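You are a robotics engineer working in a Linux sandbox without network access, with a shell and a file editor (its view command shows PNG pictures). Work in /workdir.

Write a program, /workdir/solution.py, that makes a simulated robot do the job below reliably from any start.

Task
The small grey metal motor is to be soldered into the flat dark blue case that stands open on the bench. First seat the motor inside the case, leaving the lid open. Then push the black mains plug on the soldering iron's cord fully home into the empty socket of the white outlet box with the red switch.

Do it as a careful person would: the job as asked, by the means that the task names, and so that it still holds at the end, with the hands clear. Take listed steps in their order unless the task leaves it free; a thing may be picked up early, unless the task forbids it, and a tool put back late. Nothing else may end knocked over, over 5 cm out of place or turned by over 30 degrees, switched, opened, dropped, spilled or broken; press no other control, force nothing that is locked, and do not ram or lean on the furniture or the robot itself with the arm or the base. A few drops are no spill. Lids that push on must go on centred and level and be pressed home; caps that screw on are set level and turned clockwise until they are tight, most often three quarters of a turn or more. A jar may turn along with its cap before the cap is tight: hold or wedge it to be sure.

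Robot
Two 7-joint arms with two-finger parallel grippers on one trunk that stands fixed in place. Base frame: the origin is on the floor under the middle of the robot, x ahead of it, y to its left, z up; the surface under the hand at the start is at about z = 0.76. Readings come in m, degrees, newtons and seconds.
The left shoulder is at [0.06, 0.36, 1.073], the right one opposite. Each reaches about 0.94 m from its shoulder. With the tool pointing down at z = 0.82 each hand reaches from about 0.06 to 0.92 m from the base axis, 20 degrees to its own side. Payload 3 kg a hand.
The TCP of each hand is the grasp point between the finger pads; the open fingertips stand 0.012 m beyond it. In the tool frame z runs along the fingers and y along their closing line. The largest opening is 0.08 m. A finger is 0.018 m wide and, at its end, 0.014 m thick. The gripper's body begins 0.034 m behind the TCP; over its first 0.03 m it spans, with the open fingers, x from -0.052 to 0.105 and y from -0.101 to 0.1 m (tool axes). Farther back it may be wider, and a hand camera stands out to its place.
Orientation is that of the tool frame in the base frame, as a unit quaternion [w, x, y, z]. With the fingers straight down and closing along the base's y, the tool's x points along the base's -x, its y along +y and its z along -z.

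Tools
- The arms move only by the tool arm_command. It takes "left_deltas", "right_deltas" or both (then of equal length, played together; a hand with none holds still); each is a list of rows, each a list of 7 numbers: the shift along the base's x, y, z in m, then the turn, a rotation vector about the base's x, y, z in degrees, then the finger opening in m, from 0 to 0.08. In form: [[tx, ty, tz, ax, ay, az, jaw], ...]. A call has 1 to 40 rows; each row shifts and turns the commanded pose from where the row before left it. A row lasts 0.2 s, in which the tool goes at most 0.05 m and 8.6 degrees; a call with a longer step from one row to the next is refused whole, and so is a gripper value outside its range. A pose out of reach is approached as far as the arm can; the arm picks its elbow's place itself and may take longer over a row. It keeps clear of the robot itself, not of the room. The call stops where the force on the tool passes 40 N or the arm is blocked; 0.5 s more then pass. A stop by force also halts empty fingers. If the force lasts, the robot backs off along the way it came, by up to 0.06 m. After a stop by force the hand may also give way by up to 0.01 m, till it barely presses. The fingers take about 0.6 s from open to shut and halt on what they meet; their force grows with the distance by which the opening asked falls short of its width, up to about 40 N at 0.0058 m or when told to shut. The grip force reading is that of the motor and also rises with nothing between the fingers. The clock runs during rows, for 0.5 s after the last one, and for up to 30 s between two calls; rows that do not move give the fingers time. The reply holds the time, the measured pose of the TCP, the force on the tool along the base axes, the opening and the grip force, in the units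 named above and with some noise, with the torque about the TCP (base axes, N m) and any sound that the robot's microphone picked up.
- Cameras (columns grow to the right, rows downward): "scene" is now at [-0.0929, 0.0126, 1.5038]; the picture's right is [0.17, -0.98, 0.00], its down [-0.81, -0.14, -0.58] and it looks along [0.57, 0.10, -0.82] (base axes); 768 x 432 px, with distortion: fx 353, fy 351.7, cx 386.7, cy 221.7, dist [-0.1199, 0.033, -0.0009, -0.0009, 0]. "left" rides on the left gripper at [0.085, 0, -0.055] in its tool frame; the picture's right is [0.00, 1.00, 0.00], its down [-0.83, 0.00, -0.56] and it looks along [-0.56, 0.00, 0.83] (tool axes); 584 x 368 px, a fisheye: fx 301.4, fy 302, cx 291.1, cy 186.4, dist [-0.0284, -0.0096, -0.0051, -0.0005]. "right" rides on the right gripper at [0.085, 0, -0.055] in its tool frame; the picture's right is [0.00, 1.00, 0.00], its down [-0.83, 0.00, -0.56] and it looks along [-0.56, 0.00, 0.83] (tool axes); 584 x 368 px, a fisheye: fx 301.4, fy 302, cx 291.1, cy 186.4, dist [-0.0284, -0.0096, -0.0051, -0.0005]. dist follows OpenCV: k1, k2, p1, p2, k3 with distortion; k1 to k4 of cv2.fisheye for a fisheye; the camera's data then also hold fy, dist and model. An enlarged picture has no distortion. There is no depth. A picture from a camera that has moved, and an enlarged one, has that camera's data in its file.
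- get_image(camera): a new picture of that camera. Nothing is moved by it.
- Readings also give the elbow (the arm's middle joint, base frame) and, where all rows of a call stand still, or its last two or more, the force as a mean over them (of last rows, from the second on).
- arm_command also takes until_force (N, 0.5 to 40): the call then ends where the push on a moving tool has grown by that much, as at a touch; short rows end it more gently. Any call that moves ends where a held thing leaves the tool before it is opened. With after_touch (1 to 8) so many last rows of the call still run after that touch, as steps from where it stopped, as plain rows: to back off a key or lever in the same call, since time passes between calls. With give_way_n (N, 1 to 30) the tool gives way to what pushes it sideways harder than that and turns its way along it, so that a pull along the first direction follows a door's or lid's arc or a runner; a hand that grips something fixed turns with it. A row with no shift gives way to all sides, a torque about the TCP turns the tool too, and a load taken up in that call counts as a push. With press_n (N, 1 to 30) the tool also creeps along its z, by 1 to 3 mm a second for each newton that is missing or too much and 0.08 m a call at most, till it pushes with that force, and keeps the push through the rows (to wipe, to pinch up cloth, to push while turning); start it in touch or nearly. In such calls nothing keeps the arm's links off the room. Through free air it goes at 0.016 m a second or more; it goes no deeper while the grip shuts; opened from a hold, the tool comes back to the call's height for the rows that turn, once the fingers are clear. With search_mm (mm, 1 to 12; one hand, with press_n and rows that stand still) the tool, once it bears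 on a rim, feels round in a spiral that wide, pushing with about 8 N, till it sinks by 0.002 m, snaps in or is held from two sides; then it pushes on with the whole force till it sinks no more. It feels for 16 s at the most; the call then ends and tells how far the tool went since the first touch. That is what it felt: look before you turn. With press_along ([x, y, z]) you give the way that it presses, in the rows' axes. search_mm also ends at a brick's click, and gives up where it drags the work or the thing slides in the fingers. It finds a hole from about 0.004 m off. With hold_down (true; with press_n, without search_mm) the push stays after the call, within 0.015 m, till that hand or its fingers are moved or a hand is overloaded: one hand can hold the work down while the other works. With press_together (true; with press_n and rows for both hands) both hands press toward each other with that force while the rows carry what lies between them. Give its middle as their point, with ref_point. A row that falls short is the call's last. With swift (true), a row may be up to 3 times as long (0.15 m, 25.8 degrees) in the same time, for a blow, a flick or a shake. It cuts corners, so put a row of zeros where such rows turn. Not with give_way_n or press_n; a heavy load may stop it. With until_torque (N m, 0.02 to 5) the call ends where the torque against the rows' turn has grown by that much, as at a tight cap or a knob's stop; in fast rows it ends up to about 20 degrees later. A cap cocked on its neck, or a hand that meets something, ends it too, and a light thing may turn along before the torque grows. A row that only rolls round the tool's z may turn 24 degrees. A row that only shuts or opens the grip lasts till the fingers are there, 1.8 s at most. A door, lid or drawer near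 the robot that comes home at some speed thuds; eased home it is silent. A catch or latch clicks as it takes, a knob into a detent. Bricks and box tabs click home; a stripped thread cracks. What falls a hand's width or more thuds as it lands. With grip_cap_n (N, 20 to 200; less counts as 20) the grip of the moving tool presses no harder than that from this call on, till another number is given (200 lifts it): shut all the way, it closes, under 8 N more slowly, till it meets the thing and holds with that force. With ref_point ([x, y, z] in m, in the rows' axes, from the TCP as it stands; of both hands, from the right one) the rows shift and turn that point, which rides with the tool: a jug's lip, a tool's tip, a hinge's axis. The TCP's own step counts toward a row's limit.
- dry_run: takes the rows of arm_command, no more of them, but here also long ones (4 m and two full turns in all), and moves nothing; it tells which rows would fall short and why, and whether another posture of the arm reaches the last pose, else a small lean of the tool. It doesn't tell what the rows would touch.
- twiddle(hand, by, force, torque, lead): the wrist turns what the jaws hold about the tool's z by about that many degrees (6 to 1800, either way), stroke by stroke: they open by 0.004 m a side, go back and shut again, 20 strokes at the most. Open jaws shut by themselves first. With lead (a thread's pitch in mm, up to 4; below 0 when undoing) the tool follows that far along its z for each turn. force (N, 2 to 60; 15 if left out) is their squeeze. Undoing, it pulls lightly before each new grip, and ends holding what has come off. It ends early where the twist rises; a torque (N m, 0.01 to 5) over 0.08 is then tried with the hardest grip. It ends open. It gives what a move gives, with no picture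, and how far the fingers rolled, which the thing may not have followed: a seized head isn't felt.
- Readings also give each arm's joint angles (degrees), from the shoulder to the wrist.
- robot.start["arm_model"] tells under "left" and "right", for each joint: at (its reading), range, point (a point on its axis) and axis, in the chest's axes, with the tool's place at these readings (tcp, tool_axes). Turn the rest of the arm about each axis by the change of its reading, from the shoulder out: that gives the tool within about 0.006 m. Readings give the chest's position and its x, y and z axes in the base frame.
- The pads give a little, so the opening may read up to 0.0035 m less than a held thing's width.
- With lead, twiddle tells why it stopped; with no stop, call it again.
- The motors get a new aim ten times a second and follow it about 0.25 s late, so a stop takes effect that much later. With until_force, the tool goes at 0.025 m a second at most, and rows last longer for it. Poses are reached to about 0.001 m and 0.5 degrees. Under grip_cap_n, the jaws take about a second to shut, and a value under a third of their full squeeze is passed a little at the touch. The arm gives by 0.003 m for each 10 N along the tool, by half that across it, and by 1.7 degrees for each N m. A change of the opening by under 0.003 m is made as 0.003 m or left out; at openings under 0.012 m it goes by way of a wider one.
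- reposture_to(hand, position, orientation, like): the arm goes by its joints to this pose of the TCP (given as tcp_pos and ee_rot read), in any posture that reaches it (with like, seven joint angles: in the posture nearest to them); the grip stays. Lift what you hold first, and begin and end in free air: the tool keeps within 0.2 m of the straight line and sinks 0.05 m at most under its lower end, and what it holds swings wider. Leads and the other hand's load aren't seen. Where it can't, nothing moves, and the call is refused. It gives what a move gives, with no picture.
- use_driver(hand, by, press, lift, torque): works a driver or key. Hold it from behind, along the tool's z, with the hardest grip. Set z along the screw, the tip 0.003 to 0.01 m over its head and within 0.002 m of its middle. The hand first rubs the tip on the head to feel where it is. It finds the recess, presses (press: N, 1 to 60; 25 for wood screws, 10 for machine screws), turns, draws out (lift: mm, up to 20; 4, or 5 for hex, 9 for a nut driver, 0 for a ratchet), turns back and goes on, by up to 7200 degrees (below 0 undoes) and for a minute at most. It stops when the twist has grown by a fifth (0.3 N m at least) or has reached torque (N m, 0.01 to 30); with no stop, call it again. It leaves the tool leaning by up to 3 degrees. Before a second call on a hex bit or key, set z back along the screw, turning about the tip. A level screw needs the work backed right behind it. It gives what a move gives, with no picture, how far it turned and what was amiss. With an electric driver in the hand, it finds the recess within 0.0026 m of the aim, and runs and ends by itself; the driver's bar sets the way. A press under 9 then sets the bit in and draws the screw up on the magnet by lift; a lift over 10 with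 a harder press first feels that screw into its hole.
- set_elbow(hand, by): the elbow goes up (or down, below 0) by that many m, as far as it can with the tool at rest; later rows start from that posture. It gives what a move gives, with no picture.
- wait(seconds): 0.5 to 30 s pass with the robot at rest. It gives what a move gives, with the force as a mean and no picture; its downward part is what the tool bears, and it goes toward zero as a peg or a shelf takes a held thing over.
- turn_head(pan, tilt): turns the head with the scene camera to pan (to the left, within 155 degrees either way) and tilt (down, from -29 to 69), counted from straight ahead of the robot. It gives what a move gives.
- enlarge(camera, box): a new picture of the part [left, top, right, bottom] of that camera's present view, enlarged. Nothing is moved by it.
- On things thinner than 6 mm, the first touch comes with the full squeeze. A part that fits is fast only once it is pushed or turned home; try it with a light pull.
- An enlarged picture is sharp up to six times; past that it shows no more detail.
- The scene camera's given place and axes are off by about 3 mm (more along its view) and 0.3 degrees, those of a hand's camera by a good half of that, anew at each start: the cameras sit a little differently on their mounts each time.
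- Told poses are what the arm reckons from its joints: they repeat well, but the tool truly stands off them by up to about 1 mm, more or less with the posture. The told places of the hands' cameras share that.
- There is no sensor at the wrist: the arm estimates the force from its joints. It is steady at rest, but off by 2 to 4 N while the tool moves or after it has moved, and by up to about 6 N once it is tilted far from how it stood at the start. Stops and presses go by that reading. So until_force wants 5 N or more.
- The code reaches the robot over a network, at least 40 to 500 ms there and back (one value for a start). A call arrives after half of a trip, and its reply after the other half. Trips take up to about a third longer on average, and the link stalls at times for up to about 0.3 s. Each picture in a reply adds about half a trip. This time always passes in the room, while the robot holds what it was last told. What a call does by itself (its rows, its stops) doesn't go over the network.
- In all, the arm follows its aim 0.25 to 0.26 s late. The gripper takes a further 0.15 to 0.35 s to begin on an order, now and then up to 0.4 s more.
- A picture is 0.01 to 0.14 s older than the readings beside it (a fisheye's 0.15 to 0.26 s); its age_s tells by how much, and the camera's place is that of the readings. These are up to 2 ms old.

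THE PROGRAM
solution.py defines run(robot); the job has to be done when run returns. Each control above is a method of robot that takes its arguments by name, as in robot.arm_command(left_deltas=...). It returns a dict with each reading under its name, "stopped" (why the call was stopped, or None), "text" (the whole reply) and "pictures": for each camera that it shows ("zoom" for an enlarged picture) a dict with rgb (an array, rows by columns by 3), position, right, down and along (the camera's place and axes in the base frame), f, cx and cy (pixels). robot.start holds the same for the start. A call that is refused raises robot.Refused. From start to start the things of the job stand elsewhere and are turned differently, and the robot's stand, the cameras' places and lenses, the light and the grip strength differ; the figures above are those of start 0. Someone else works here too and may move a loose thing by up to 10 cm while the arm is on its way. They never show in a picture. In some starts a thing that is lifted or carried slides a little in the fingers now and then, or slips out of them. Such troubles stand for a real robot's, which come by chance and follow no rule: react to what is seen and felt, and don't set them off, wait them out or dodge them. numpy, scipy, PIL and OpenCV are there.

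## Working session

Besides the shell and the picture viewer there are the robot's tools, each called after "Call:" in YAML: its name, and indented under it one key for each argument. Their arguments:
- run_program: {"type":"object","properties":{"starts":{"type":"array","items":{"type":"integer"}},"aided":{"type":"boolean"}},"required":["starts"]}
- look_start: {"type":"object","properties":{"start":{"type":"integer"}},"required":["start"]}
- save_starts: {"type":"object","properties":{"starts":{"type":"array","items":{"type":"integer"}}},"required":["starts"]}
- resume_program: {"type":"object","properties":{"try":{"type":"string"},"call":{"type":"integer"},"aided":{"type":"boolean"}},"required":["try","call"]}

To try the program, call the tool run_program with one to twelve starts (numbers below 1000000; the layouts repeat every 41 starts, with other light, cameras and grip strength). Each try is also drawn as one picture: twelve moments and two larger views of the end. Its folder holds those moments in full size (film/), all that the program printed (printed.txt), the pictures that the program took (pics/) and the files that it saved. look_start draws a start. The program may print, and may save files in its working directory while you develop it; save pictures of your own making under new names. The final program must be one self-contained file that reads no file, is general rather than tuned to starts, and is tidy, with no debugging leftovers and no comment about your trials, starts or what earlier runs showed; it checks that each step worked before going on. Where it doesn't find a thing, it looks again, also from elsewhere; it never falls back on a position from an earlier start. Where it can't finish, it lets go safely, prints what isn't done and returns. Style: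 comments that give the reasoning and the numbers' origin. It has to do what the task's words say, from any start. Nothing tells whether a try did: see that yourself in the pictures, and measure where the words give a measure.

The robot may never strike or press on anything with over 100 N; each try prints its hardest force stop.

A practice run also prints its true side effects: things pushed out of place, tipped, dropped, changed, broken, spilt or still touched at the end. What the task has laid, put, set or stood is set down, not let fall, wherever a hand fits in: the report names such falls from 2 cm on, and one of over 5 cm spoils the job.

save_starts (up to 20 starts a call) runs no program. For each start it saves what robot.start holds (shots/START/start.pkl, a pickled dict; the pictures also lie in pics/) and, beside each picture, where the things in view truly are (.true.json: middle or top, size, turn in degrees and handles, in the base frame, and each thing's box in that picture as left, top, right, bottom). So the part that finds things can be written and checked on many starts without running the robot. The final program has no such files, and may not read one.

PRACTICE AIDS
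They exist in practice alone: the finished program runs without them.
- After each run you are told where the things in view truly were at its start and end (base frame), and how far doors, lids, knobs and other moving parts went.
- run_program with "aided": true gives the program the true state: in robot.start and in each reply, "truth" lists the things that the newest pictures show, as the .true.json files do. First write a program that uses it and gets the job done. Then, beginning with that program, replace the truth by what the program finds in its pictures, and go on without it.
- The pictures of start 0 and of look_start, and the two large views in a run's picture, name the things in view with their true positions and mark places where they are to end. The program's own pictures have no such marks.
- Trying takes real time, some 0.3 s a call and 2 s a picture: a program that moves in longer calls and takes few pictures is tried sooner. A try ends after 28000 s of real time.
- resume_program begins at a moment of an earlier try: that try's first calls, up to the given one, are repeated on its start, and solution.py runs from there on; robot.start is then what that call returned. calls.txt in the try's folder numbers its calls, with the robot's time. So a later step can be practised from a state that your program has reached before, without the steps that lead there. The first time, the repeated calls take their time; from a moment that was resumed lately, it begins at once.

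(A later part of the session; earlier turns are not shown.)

View /tmp/a.png

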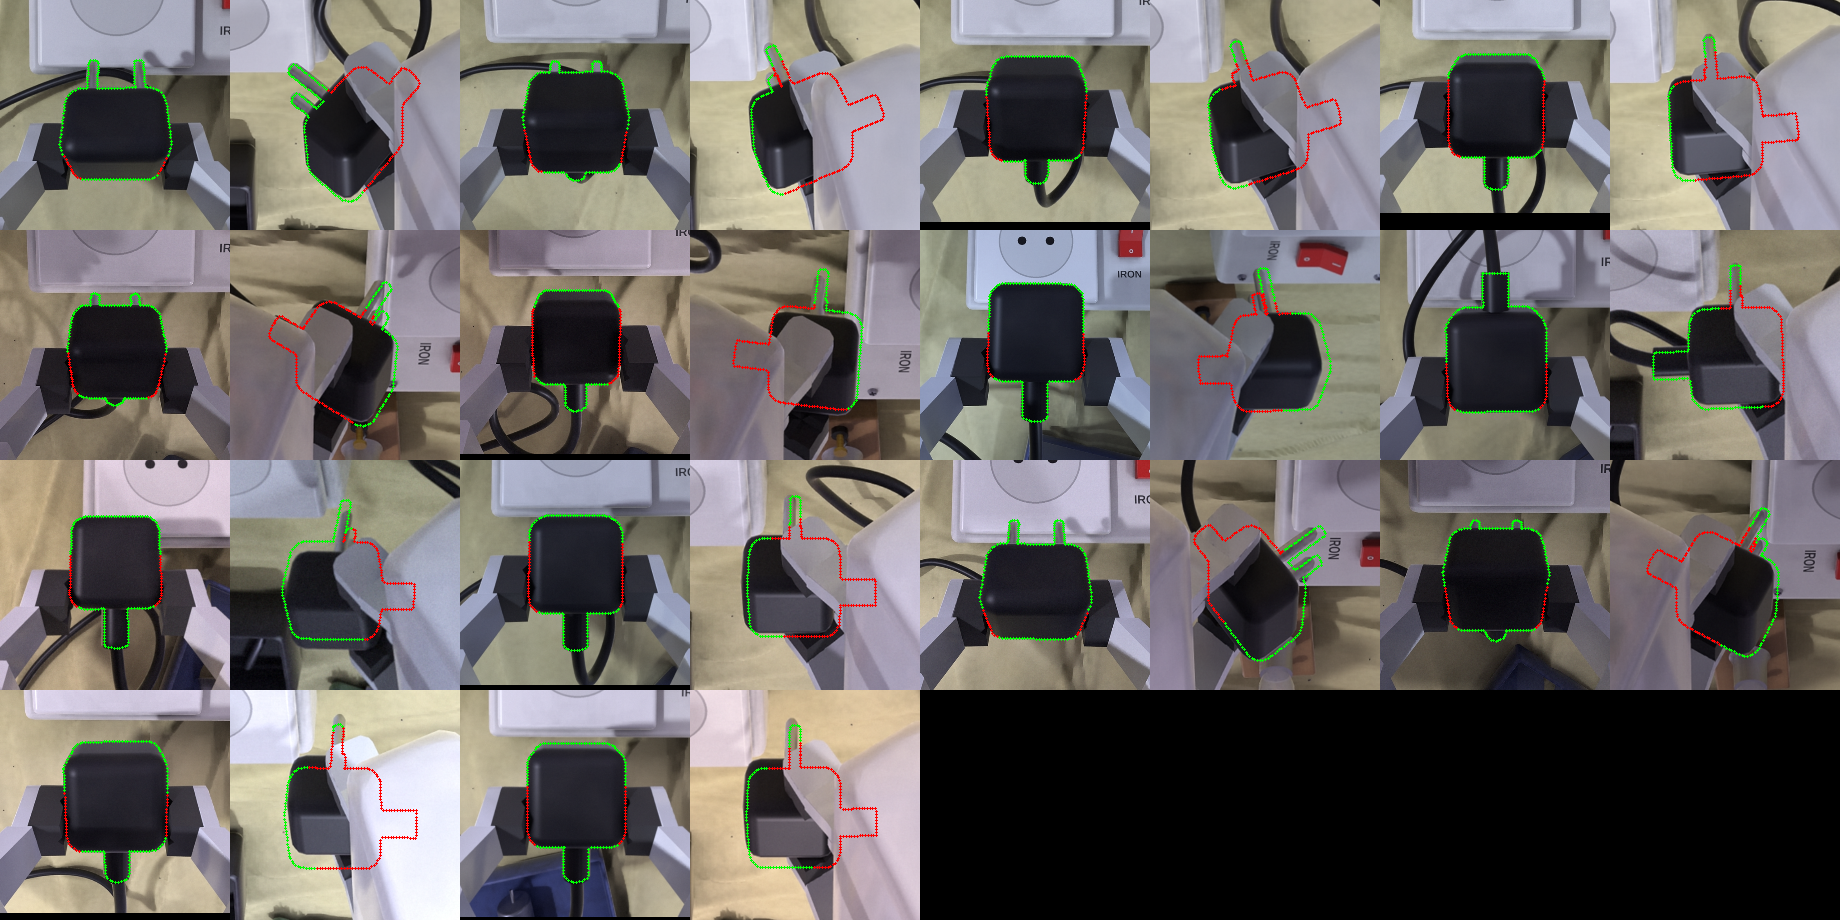

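```bash
cd /workdir && wc -l src/*.py && cat src/a_head.py src/b_fit.py
```

```text
  284 src/a_head.py
  184 src/b_fit.py
  114 src/c_rig.py
  319 src/d_scene.py
   70 src/e_job.py
  552 src/f_steps.py
    4 src/g_run.py
 1527 total
"""Seat the motor in the open case, then push the iron's plug into the socket.

The things are found by colour and placed by fitting their outlines to
pictures from several cameras. Each move is first tried on a model of the arm,
because the light lid stands in the way and the socket lies at the very end of
the arm's reach: it is reached only with the fingers pitched forward. Where the
plug can't be picked up at that pitch, it is picked up more steeply and swung
upright in the fingers by pushing its pins against the outlet's front edge.

Lengths are in m, angles in degrees, forces in N, places in the base frame.
"""
import itertools
from collections import Counter, namedtuple

import cv2
import numpy as np
from scipy import ndimage
from scipy.spatial.transform import Rotation as Rot

BENCH = 0.76                # the bench top, as the task gives it
UP = np.array([0.0, 0.0, 1.0])
SIDE = {"left": 1, "right": -1}

# Sizes of the things, measured from close pictures.
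MOTOR_RADIUS, MOTOR_BODY, MOTOR_SHAFT = 0.0104, 0.026, 0.008
MOTOR = np.array([MOTOR_BODY, 2 * MOTOR_RADIUS, 2 * MOTOR_RADIUS])
CASE = np.array([0.078, 0.118, 0.017])      # the hinge runs along its -x edge
CASE_WALL, CASE_FLOOR = 0.002, 0.0045
LID, LID_OPEN = np.r_[CASE[:2], CASE_WALL], 95.0
PLUG = np.array([0.034, 0.034, 0.024])      # cord towards -x, pins down
PLUG_ROUNDING = 0.006
RELIEF_RADIUS, RELIEF_END = 0.0045, (-0.030, 0.0, 0.002)     # the cord's sleeve
PIN_LENGTH, PIN_SPACING, PIN_RADIUS = 0.019, 0.019, 0.002
TIPS = np.array([0.0, 0.0, -PLUG[2] / 2 - PIN_LENGTH])
PLATE_TOP = BENCH + 0.041   # the socket's flat face
PLATE_HALF = 0.042
SWITCH_OFFSET = 0.066       # from the socket's middle to the red switch
OUTLET, OUTLET_MIDDLE = np.array([0.09, 0.146, 0.03]), (0, -0.027, -0.026)      # from the socket

PAD = 0.004                 # the middle of the pads lies this far past the TCP


class Setback(Exception):
    """A step didn't work out; the caller lets go, looks again and retries."""


# --------------------------------------------------------------- geometry
# A hand pose is (x, y, z, heading, pitch, roll) of the middle of the pads.
# With the fingers down, heading is the side where the hand's camera sits;
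# pitch swings the fingertips to that side.

def other(hand):
    return "left" if hand == "right" else "right"


def turn(axes, angles):
    return Rot.from_euler(axes, angles, degrees=True).as_matrix()


def wrap(angle):
    return (angle + 180.0) % 360.0 - 180.0


def bearing(vector):
    return np.degrees(np.arctan2(vector[..., 1], vector[..., 0]))


def level(angle):
    """The level unit vector with that bearing."""
    return turn("z", angle)[..., 0]


def unit(vector):
    return vector / np.linalg.norm(vector, axis=-1, keepdims=True)


def tool_axes(pose):
    return turn("ZXY", pose[..., [3, 5, 4]] + [0, 180, 0])


def tool_point(pose):
    return pose[..., :3] - PAD * tool_axes(pose)[..., 2]


def pose_of(point, axes):
    heading, roll, pitch = Rot.from_matrix(axes * [1, -1, -1]).as_euler("ZXY", degrees=True)
    return np.r_[point, heading, -pitch, roll]


def shifted(pose, shift):
    return pose + np.r_[shift, 0, 0, 0]


def raised(pose, height):
    return shifted(pose, UP * max(0.0, height - pose[2]))


def upright(pose):
    return np.r_[pose[:4], 0, 0]


def sample(route, step, angle):
    """Poses along a route (or a batch of routes), its first one left out."""
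    poses = []
    for a, b in zip(route, route[1:]):
        change = b - a
        count = max(1, np.linalg.norm(change[..., :3], axis=-1).max() / step,
                    np.linalg.norm(change[..., 3:], axis=-1).max() / angle)
        poses += list(np.linspace(a, b, int(np.ceil(count)) + 1)[1:])
    return np.array(poses)


def corners(size, middle=(0, 0, 0)):
    return np.array(list(itertools.product((-0.5, 0.5), repeat=3))) * size + middle


def box_skin(size, step=0.007):
    """Points on the faces of a box round the origin."""
    lines = [np.linspace(-1, 1, max(2, int(side / step) + 1)) for side in size]
    grid = np.stack(np.meshgrid(*lines), -1).reshape(-1, 3)
    return grid[np.abs(grid).max(1) == 1] * size / 2


def on_case(case, points):
    """From the case's frame to the base frame; a case is (x, y, yaw, lid)."""
    return points @ turn("z", case[2]).T + [case[0], case[1], BENCH]


def on_lid(case, points):
    """The same from a frame in the middle of the lid."""
    from_hinge = points + [CASE[0] / 2, 0, CASE_WALL / 2]
    return on_case(case, from_hinge @ turn("y", -case[3]).T + [-CASE[0] / 2, 0, CASE[2]])


def wall_skin(case):
    tray = box_skin(CASE)
    return on_case(case, tray[(np.abs(tray[:, :2]) > CASE[:2] / 2 - 1e-6).any(1)] + UP * CASE[2] / 2)


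def lid_skin(case):
    return on_lid(case, box_skin(LID))


def thing_axes(thing):
    """The motor and the plug are (x, y, z, yaw, roll, tilt) of the middle of
    the body. Tilt lifts the motor's shaft, and swings the pins away from the cord."""
    return turn("ZXY", thing[..., 3:] * [1, 1, -1])


# ------------------------------------------------------- the arm as a model

class ArmModel:
    """Kinematics from robot.start["arm_model"], for many postures at once."""

    def __init__(self, model, chest):
        self.zero = np.array(model["at"])
        self.low, self.high = np.array(model["range"]).T + [[3], [-3]]
        self.low[3] = 31        # the elbow is straight, and useless, at 27
        self.points = np.array(model["point"]) + chest
        self.axes = unit(np.array(model["axis"]))
        self.tcp = np.array(model["tcp"]) + chest
        self.tool = Rot.from_matrix(np.array(model["tool_axes"]).T).as_matrix()

    def forward(self, joints):
        """The TCP, the tool's axes, and each joint's point and axis."""
        spin, shift = np.tile(np.eye(3), (len(joints), 1, 1)), np.zeros((len(joints), 3))
        points, axes = [], []
        for j, angle in enumerate(np.radians(joints - self.zero).T):
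            points.append(spin @ self.points[j] + shift)
            axes.append(spin @ self.axes[j])
            link = Rot.from_rotvec(axes[j] * angle[:, None])
            spin = link.as_matrix() @ spin
            shift = link.apply(shift - points[j]) + points[j]
        return spin @ self.tcp + shift, spin @ self.tool, np.stack(points, 1), np.stack(axes, 1)

    def follow(self, joints, poses):
        """Postures for the poses by least joint motion, as the robot moves,
        and what is left of the way (a radian counts as 0.3 m)."""
        goal, goal_axes = tool_point(poses), tool_axes(poses)
        for _ in range(6):
            tcp, tool, points, axes = self.forward(joints)
            error = np.c_[goal - tcp, 0.3 * Rot.from_matrix(goal_axes @ tool.swapaxes(1, 2)).as_rotvec()]
            miss = np.linalg.norm(error, axis=1)
            if miss.max() < 3e-4:
                break
            effect = np.concatenate([np.cross(axes, tcp[:, None] - points), 0.3 * axes], 2)
            for _ in range(2):      # the second time without joints at their stops
                normal = effect.swapaxes(1, 2) @ effect + 1e-4 * np.eye(6)
                step = np.degrees(effect @ np.linalg.solve(normal, error[..., None]))[..., 0]
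                stuck = np.where(step < 0, joints <= self.low, joints >= self.high)
                effect = effect * ~stuck[..., None]
            step /= np.maximum(1, np.abs(step).max(1, keepdims=True) / 20)
            joints = np.clip(joints + step, self.low, self.high)
        return joints, miss

    def posture(self, pose, side):
        """The posture in which the arm arrives at the pose from its start posture."""
        joints, start = self.zero[None], pose_of(self.tcp, self.tool)
        start[3] = 180 * side
        for step in sample([start, self.drawn_in(upright(raised(pose, 0.95))), pose], 0.04, 15):
            joints, _ = self.follow(joints, step[None])
        return joints[0]

    def overreach(self, pose):
        """How much too far the pose is. By the model, the wrist lies 0.207 up
        the tool's axis and 0.088 off it, and 0.719 from the shoulder with a
        straight elbow; 0.716 leaves the elbow some 11 degrees of bend."""
        fingers = tool_axes(pose)[:, 2]
        way = tool_point(pose) - 0.207 * fingers - self.points[1]
        return np.hypot(way @ fingers, np.linalg.norm(np.cross(way, fingers)) - 0.088) - 0.716

    def drawn_in(self, pose):
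        """The pose, drawn towards the shoulder until it is easy to reach."""
        inward = unit((self.points[1] - pose[:3]) * [1, 1, 0])
        return shifted(pose, inward * max(0.0, self.overreach(pose) + 0.025))

    def wrist_balls(self, joints):
        """Middles of balls of radius WRIST that cover the wrist and forearm."""
        tcp, tool, points, axes = self.forward(joints)
        wrist, across, back = points[:, 5], axes[:, 5], unit(points[:, 3] - points[:, 5])
        balls = [wrist + a * across + b * back for a, b in
                 ((0, 0), (0.04, 0), (0.08, 0), (0.075, 0.07), (0.04, 0.15), (0, 0.23))]
        balls += [tcp - d * tool[..., 2] for d in (0.145, 0.18, 0.215)]
        return np.stack(balls, 1)


WRIST = 0.058


def hand_boxes(gap):
    """The hand as boxes in the tool frame, as rows of (from, to) for x, y and
    z: measured from pictures that one hand took of the other."""
    boxes = [(-0.019, 0.019, -0.104, 0.104, -0.050, -0.033),    # the body
             (-0.027, 0.027, -0.104, 0.104, -0.075, -0.050),
             (-0.032, 0.032, -0.104, 0.104, -0.155, -0.075),
             (-0.053, -0.027, -0.018, 0.018, -0.086, -0.043),   # its connector
             (0.072, 0.113, -0.016, 0.016, -0.085, -0.045),     # the camera
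             (0.030, 0.080, -0.008, 0.008, -0.100, -0.068)]     # its bracket
    for half, inner, outer, z0, z1 in ((0.011, 0.011, 0.027, -0.036, -0.014),
                                       (0.010, 0.008, 0.021, -0.014, -0.006),
                                       (0.009, 0.000, 0.014, -0.006, 0.013)):
        boxes += [(-half, half, gap / 2 + inner, gap / 2 + outer, z0, z1),
                  (-half, half, -gap / 2 - outer, -gap / 2 - inner, z0, z1)]
    return np.array(boxes).reshape(-1, 3, 2)


AMPLE = 0.03    # more room than this makes no difference


def hand_room(pose, boxes, obstacles):
    """The least distance from the boxes to the obstacle points, and to the
    bench for all but the fingers."""
    middles, halves = boxes.mean(2), (boxes[..., 1] - boxes[..., 0]) / 2
    axes, tcp = tool_axes(pose), tool_point(pose)
    heights = tcp[2] + middles @ axes[2] - halves @ np.abs(axes[2]) - BENCH
    room = min(AMPLE, heights[:6].min())
    local = (obstacles - tcp) @ axes
    local = local[((local > boxes[..., 0].min(0) - AMPLE) & (local < boxes[..., 1].max(0) + AMPLE)).all(1)]
    if len(local):
        outside = np.abs(local[:, None] - middles) - halves
        room = min(room, (np.linalg.norm(outside.clip(0), axis=2) + outside.max(2).clip(None, 0)).min())
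    return room


def try_routes(model, joints, routes, boxes, obstacles):
    """End postures of the routes, and the least room along each; -1 where
    the arm can't follow. All routes have the same number of waypoints, and
    each has its own boxes."""
    routes = np.array(routes)
    joints = np.broadcast_to(joints, (len(routes), 7))
    room = np.full(len(routes), AMPLE)
    tall = obstacles[obstacles[:, 2] > BENCH + 0.03][::3]
    for poses in sample(routes.swapaxes(0, 1), 0.02, 10):
        joints, miss = model.follow(joints, poses)
        room[miss > 0.002] = -1
        balls = model.wrist_balls(joints)
        for i in np.flatnonzero(room > 0):
            low = balls[i][balls[i][:, 2] < tall[:, 2].max() + WRIST + AMPLE]
            if len(low):
                room[i] = min(room[i], np.linalg.norm(low[:, None] - tall, axis=2).min() - WRIST)
            room[i] = min(room[i], hand_room(poses[i], boxes[i], obstacles))
    return joints, room


# ---------------------------------------------------------------- pictures

def log_colours(rgb):
    """Brightness, redness and blueness as logarithms, so that the exposure,
    which changes with every picture, drops out of the last two."""
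    red, green, blue = np.moveaxis(np.log(rgb + 2.0), -1, 0)
    return np.array([(red + green + blue) / 3, red - green, blue - red])


def project(picture, points):
    """Columns and rows of the points in a picture; NaN outside its lens's field."""
    rays = points - picture["position"]
    x, y, z = (rays @ picture[axis] for axis in ("right", "down", "along"))
    k, slant = picture.get("dist"), np.arctan2(np.hypot(x, y), z)
    if picture.get("model") == "fisheye":
        scale = slant * np.polyval([*k[::-1], 1], slant ** 2) / np.hypot(x, y).clip(1e-9)
        u, v, field = x * scale, y * scale, np.radians(55)      # dark corners beyond
    else:
        u, v, field = x / z.clip(1e-3), y / z.clip(1e-3), np.radians(60)
        if picture.get("model") == "radial":
            r2 = u * u + v * v
            scale = np.polyval([k[4], k[1], k[0], 1], r2) + 2 * (k[2] * v + k[3] * u)
            u, v = u * scale + k[3] * r2, v * scale + k[2] * r2
    pixels = np.array([picture["cx"] + picture["f"] * u, picture["cy"] + picture.get("fy", picture["f"]) * v])
    return np.where(slant < field, pixels, np.nan)


def sample_image(picture, image, points):
    return ndimage.map_coordinates(image, np.nan_to_num(project(picture, points)[::-1], nan=-9), order=1, cval=np.nan)


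class Shot:
    """A picture as three measures, each from the yellow mat as that camera sees it.
    cool: 0 on the mat and about that on the wood, 0.27 on white, 0.4 on the motor
    and the plug, 0.55 to 0.9 on the case.
    red: 0.15 on the wood, over 0.6 on the switch.
    shade, the darkness against the 6 cm around: 0.5 in shadows, over 1.1 on the
    plug if it lies on the mat."""

    def __init__(self, camera, picture, tint, target, hands, looseness):
        self.camera, self.picture, self.eye = camera, picture, np.array(picture["position"])
        self.hands, self.looseness = hands, looseness
        self.pixel = np.linalg.norm(target - self.eye) / picture["f"]       # its size at the target
        if picture.get("model") != "fisheye":
            self.pixel *= max(unit(target - self.eye) @ picture["along"], 0.5) ** 1.5
        self.light, red, blue = log_colours(cv2.GaussianBlur(picture["rgb"].astype(np.float32), (0, 0), 1))
        self.red, self.cool = red - tint[0], blue - tint[1]
        self.shade = ndimage.grey_closing(self.light, round(0.06 / self.pixel) | 1, mode="nearest") - self.light
        not_blue = np.clip((0.7 - self.cool) / 0.2, 0, 1)
        self.looks = {"case": self.cool.clip(0, 0.5),
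                      "plug": (self.cool + 0.4 * self.shade).clip(0, 0.8) * not_blue,
                      "motor": (self.cool + 0.2 * self.shade).clip(0, 0.5) * not_blue}

    def at(self, image, points):
        return sample_image(self.picture, image, points)

    def hidden(self, points, blocks, margin=0.003):
        """Which of the points lie behind a hand or a block (origin, axes, boxes)."""
        flat = points.reshape(-1, 3)
        hidden = np.zeros(len(flat), bool)
        for origin, axes, boxes in self.hands + blocks:
            boxes = boxes + [-margin, margin] - ((self.eye - origin) @ axes)[:, None]
            boxes = boxes[(boxes.prod(2) > 0).any(1)]       # not the camera's own housing
            scales = 1 / (axes.T @ (flat - self.eye).T + 1e-12)
            for part in np.array_split(boxes, 1 + len(boxes) * len(flat) // 100000):
                low, high = part[..., :1] * scales, part[..., 1:] * scales
                enter, leave = np.minimum(low, high).max(1), np.maximum(low, high).min(1)
                hidden |= (enter.clip(0) < leave.clip(None, 1)).any(0)
        return hidden.reshape(points.shape[:-1])


def block(origin, axes, size):
    return origin, axes, np.array([-size / 2, size / 2]).T[None]


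# ---------------------------------------------------------- fitting outlines

def rod(radius, start, end):
    """Points round both ends of a cylinder that runs along x or z."""
    ring = radius * level(np.arange(0, 360, 15.0)[:, None])
    if start[0] != end[0]:
        ring = ring[:, ::-1]
    return np.r_[ring + start, ring + end]


def rounded_box(size, radius):
    ball = unit(box_skin(np.ones(3), 0.13))
    return np.sign(ball) * (size / 2 - radius) + radius * ball


RIGID_PARTS = {
    "motor": [rod(MOTOR_RADIUS, (-MOTOR_BODY / 2, 0, 0), (MOTOR_BODY / 2, 0, 0)),
              rod(0.001, (MOTOR_BODY / 2, 0, 0), (MOTOR_BODY / 2 + MOTOR_SHAFT, 0, 0))],
    "plug": [rounded_box(PLUG, PLUG_ROUNDING),
             rod(RELIEF_RADIUS, (0, 0, RELIEF_END[2]), RELIEF_END),
             *(rod(PIN_RADIUS, (0, y, 0), (0, y, TIPS[2])) for y in (-PIN_SPACING / 2, PIN_SPACING / 2))]}


def convex_parts(thing, poses):
    """The corners of each part of a thing, in each of the poses."""
    if thing == "case":
        tray, lid = corners(CASE, UP * CASE[2] / 2), corners(LID)
        return [np.array([on_case(case, tray) for case in poses]), np.array([on_lid(case, lid) for case in poses])]
    return [poses[:, None, :3] + part @ thing_axes(poses).swapaxes(1, 2) for part in RIGID_PARTS[thing]]


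def outline(parts, eye, step):
    """Points along the outline of the parts as seen from the eye, in each of the
    poses, and the outward normals there. The first pose picks the points."""
    pieces, cones = [], []
    for part in parts:
        middle, rays = part[0].mean(0), part[0] - eye
        ahead, *across = np.linalg.svd([middle - eye])[2]
        flat = rays @ np.transpose(across) / (rays @ ahead)[:, None]
        hull = cv2.convexHull(flat.astype(np.float32), returnPoints=False)[:, 0]
        ring = part[:, np.r_[hull, hull[0]]]
        sides = np.diff(ring, axis=1)
        normals = np.cross(sides[0], unit(rays[hull]))
        ends = np.r_[0, np.cumsum(np.linalg.norm(normals, axis=1))]
        normals = unit(normals) * np.sign((normals @ (eye - middle)).sum())
        side, share = np.divmod(np.interp(np.arange(0, ends[-1], step), ends, np.arange(len(ends))), 1)
        side = side.astype(int)
        pieces.append((ring[:, side] + sides[:, side] * share[:, None], normals[side]))
        cones.append(normals)
    points, normals = np.concatenate([p for p, _ in pieces], 1), np.concatenate([n for _, n in pieces])
    outer = np.all([((points[0] - eye) @ cone.T).max(1) > -1e-4 for cone in cones], axis=0)
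    return points[:, outer], normals[outer]


def find_edges(shot, image, points, normals, window):
    """How far out from each point the image drops within the window, and how
    clearly (0 to 1; NaN outside the picture). A drop of 0.25 is a clear edge."""
    profiles = shot.at(image, points[:, None] + normals[:, None] * np.linspace(-window, window, 12)[:, None])
    outer = profiles[:, -2:].mean(1)
    drop = profiles[:, :2].mean(1) - outer
    share = np.clip((profiles - outer[:, None]) / drop.clip(0.01)[:, None], 0, 1).mean(1)
    offset = 2 * share - 1
    return offset * window * 12 / 11, np.clip(drop / 0.25, 0, 1) * (1 - offset ** 2)


class Fit(namedtuple("Fit", "pose match seen")):
    """Seen is the length of outline in view, match the share that shows as an edge."""

    def worth(self):
        return (self.match - 0.3) * self.seen


BROAD, COARSE, FINE = (25, 25, 18, 18, 12), (8, 8, 6, 6, 4, 4, 3), (4, 3, 3, 2, 2, 1.5, 1.5, 1.2, 1.2)     # windows, mm


def fit(thing, start, spread, shots, blocks, windows, floor=None):
    """The pose at which a thing's outline lies on the edges in the shots, by
    Gauss-Newton steps within ever narrower windows. Spread is how sure the start
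    is. Besides the pose, each shot has four unknowns: its camera's error of
    place, and up to a pixel by which blur swells the thing. With a floor (a
    height), the thing is drawn to rest on it."""
    count, step = len(start), 0.006 if thing == "case" else 0.002
    state = np.zeros(count + 4 * len(shots))       # in units of each unknown's spread
    for window in windows:
        parts = convex_parts(thing, start + spread * (state[:count] + 0.01 * np.eye(count + 1, count, -1)))
        rows, misses, hits = [np.eye(len(state))], [-state], []
        for shot, own in zip(shots, range(count, len(state), 4)):
            points, normals = outline(parts, shot.eye, step)
            spots = points[0] + shot.looseness * state[own:own + 3] + shot.pixel * state[own + 3] * normals
            reach = max(window / 1000, 3.5 * shot.pixel)
            offsets, clear = find_edges(shot, shot.looks[thing], spots, normals, reach)
            seen = np.isfinite(clear) & ~shot.hidden(points[0], blocks)
            row = np.zeros((len(spots), len(state)))
            row[:, :count] = ((points[1:] - points[0]) * normals).sum(2).T / 0.01
            row[:, own:own + 3], row[:, own + 3] = shot.looseness * normals, shot.pixel
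            weights = clear[seen] / (0.6 * reach)
            rows.append(row[seen] * weights[:, None])
            misses.append(offsets[seen] * weights)
            hits += list(clear[seen])
        if floor is not None:
            lowest = np.concatenate(parts, 1)[..., 2].min(1) - floor
            leeway = np.hypot(0.0015, max(lowest[0], 0) / 2)       # it may lie on the cord or a rim
            rows.append([np.pad((lowest[1:] - lowest[0]) / 0.01, (0, 4 * len(shots))) / leeway])
            misses.append([-lowest[0] / leeway])
        rows = np.concatenate(rows)
        state += np.linalg.solve(rows.T @ rows, rows.T @ np.concatenate(misses))
    return Fit(start + spread * state[:count], sum(hits) / max(len(hits), 1), len(hits) * step)
```

```bash
cd /workdir && cat src/c_rig.py
```

```text
# --------------------------------------------------------------- the robot

class Rig:
    """The robot's controls in terms of poses and routes."""

    def __init__(self, robot):
        self.robot = robot
        self.now = robot.start
        chest = np.array(robot.start["chest position"])
        self.models = {h: ArmModel(robot.start["arm_model"][h], chest) for h in SIDE}
        self.heading = {h: 180.0 * side for h, side in SIDE.items()}
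        self.jaw = dict.fromkeys(SIDE, 0.08)
        self.aim = {h: self.pose(h) for h in SIDE}       # the commanded poses
        self.snapped = False

    def call(self, control, **arguments):
        try:
            reply = getattr(self.robot, control)(**arguments)
        except self.robot.Refused as refusal:
            raise Setback(f"{control} was refused: {refusal}") from None
        if "left_tcp_pos" in reply:
            self.now = reply
        self.snapped |= "snap" in reply["text"]
        return reply

    def pose(self, hand):
        """The measured pose, its heading counted on through whole turns."""
        w, x, y, z = self.now[hand + "_ee_rot"]
        axes = Rot.from_quat([x, y, z, w]).as_matrix()
        pose = pose_of(self.now[hand + "_tcp_pos"] + PAD * axes[:, 2], axes)
        pose[3] = self.heading[hand] + wrap(pose[3] - self.heading[hand])
        return pose

    def joints(self, hand):
        return np.array(self.now[hand + "_joint angles"])

    def load(self, hand):
        """The force on the tool and the torque about the TCP, as two rows."""
        return np.array([self.now[hand + "_contact_force"], self.now[hand + "_moment"]])

    def gap(self, hand):
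        return self.now[hand + "_finger_gap"]

    def rows(self, hand, poses):
        axes = tool_axes(poses)
        turns = np.degrees(Rot.from_matrix(axes[1:] @ axes[:-1].swapaxes(1, 2)).as_rotvec())
        return np.c_[np.diff(tool_point(poses), axis=0), turns, np.full(len(turns), self.jaw[hand])].tolist()

    def move(self, hand, route, speed=0.2, touch=None):
        """Follow the route from the measured pose, which also takes out what
        the last move fell short. With touch (N), stop at a contact and say so."""
        route = [self.pose(hand), *route]
        poses = np.r_[[route[0]], sample(route, 0.2 * speed, min(7.0, 60 * speed))]
        for first in range(0, len(poses) - 1, 40):
            part = poses[first:first + 41]
            limit = {"until_force": touch} if touch else {}
            reply = self.call("arm_command", **{hand + "_deltas": self.rows(hand, part)}, **limit)
            self.heading[hand] = (part[:, 3].min() + part[:, 3].max()) / 2
            reached = self.pose(hand)
            self.heading[hand], self.aim[hand] = reached[3], reached
            if touch and "as much as was asked" in (reply["stopped"] or ""):
                return True
            if reply["stopped"]:
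                raise Setback(reply["stopped"])
            if np.linalg.norm((reached - part[-1]) * [1, 1, 1, 0.003, 0.003, 0.003]) > 0.02:
                raise Setback("the hand fell short of its goal")
        return False

    def settle(self, hand, pose):
        """Go to the pose, and correct until it is met within half a millimetre."""
        for _ in range(3):
            self.move(hand, [pose, pose], speed=0.04)
            if np.linalg.norm((self.pose(hand) - pose)[:3]) < 0.0005:
                break

    def nudge(self, hand, change):
        """Change the commanded pose slowly, in contact, and wait for the force."""
        goal = self.aim[hand] + change
        poses = np.r_[[self.aim[hand]], sample([self.aim[hand], goal], 0.003, 1.0), [goal, goal]]
        reply = self.call("arm_command", **{hand + "_deltas": self.rows(hand, poses)})
        self.aim[hand] = self.pose(hand) if reply["stopped"] else goal

    def unload(self, hand):
        """Take the commanded pose back to where the hand is. A hand that lets
        go while it presses would leap onto what lies under it."""
        for _ in range(3):
            give = self.pose(hand) - self.aim[hand]
            if np.linalg.norm(give[:3]) < 0.0015:
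                break
            self.nudge(hand, give)

    def grip(self, hand, opening, force=200):
        self.jaw[hand] = opening
        self.call("arm_command", **{hand + "_deltas": [[0] * 6 + [opening]]}, grip_cap_n=force)
        return self.gap(hand)

    def swing(self, hand, pose):
        """Go to a pose by the joints, which also unwinds the arm."""
        x, y, z, w = Rot.from_matrix(tool_axes(pose)).as_quat()
        self.call("reposture_to", hand=hand, position=tool_point(pose).tolist(), orientation=[w, x, y, z],
                  like=self.models[hand].posture(pose, SIDE[hand]).tolist())
        self.heading[hand], self.aim[hand] = pose[3], pose

    def can_follow(self, hand, route):
        """The robot's own word on a route; it also knows where its body is."""
        route = [self.pose(hand), *route]
        poses = np.r_[[route[0]], sample(route, 0.3, 45)]
        reply = self.call("dry_run", **{hand + "_deltas": self.rows(hand, poses)[:40]})
        return "would fall short" not in reply["text"]

    def picture(self, camera):
        return self.call("get_image", camera=camera)["pictures"][camera]
```

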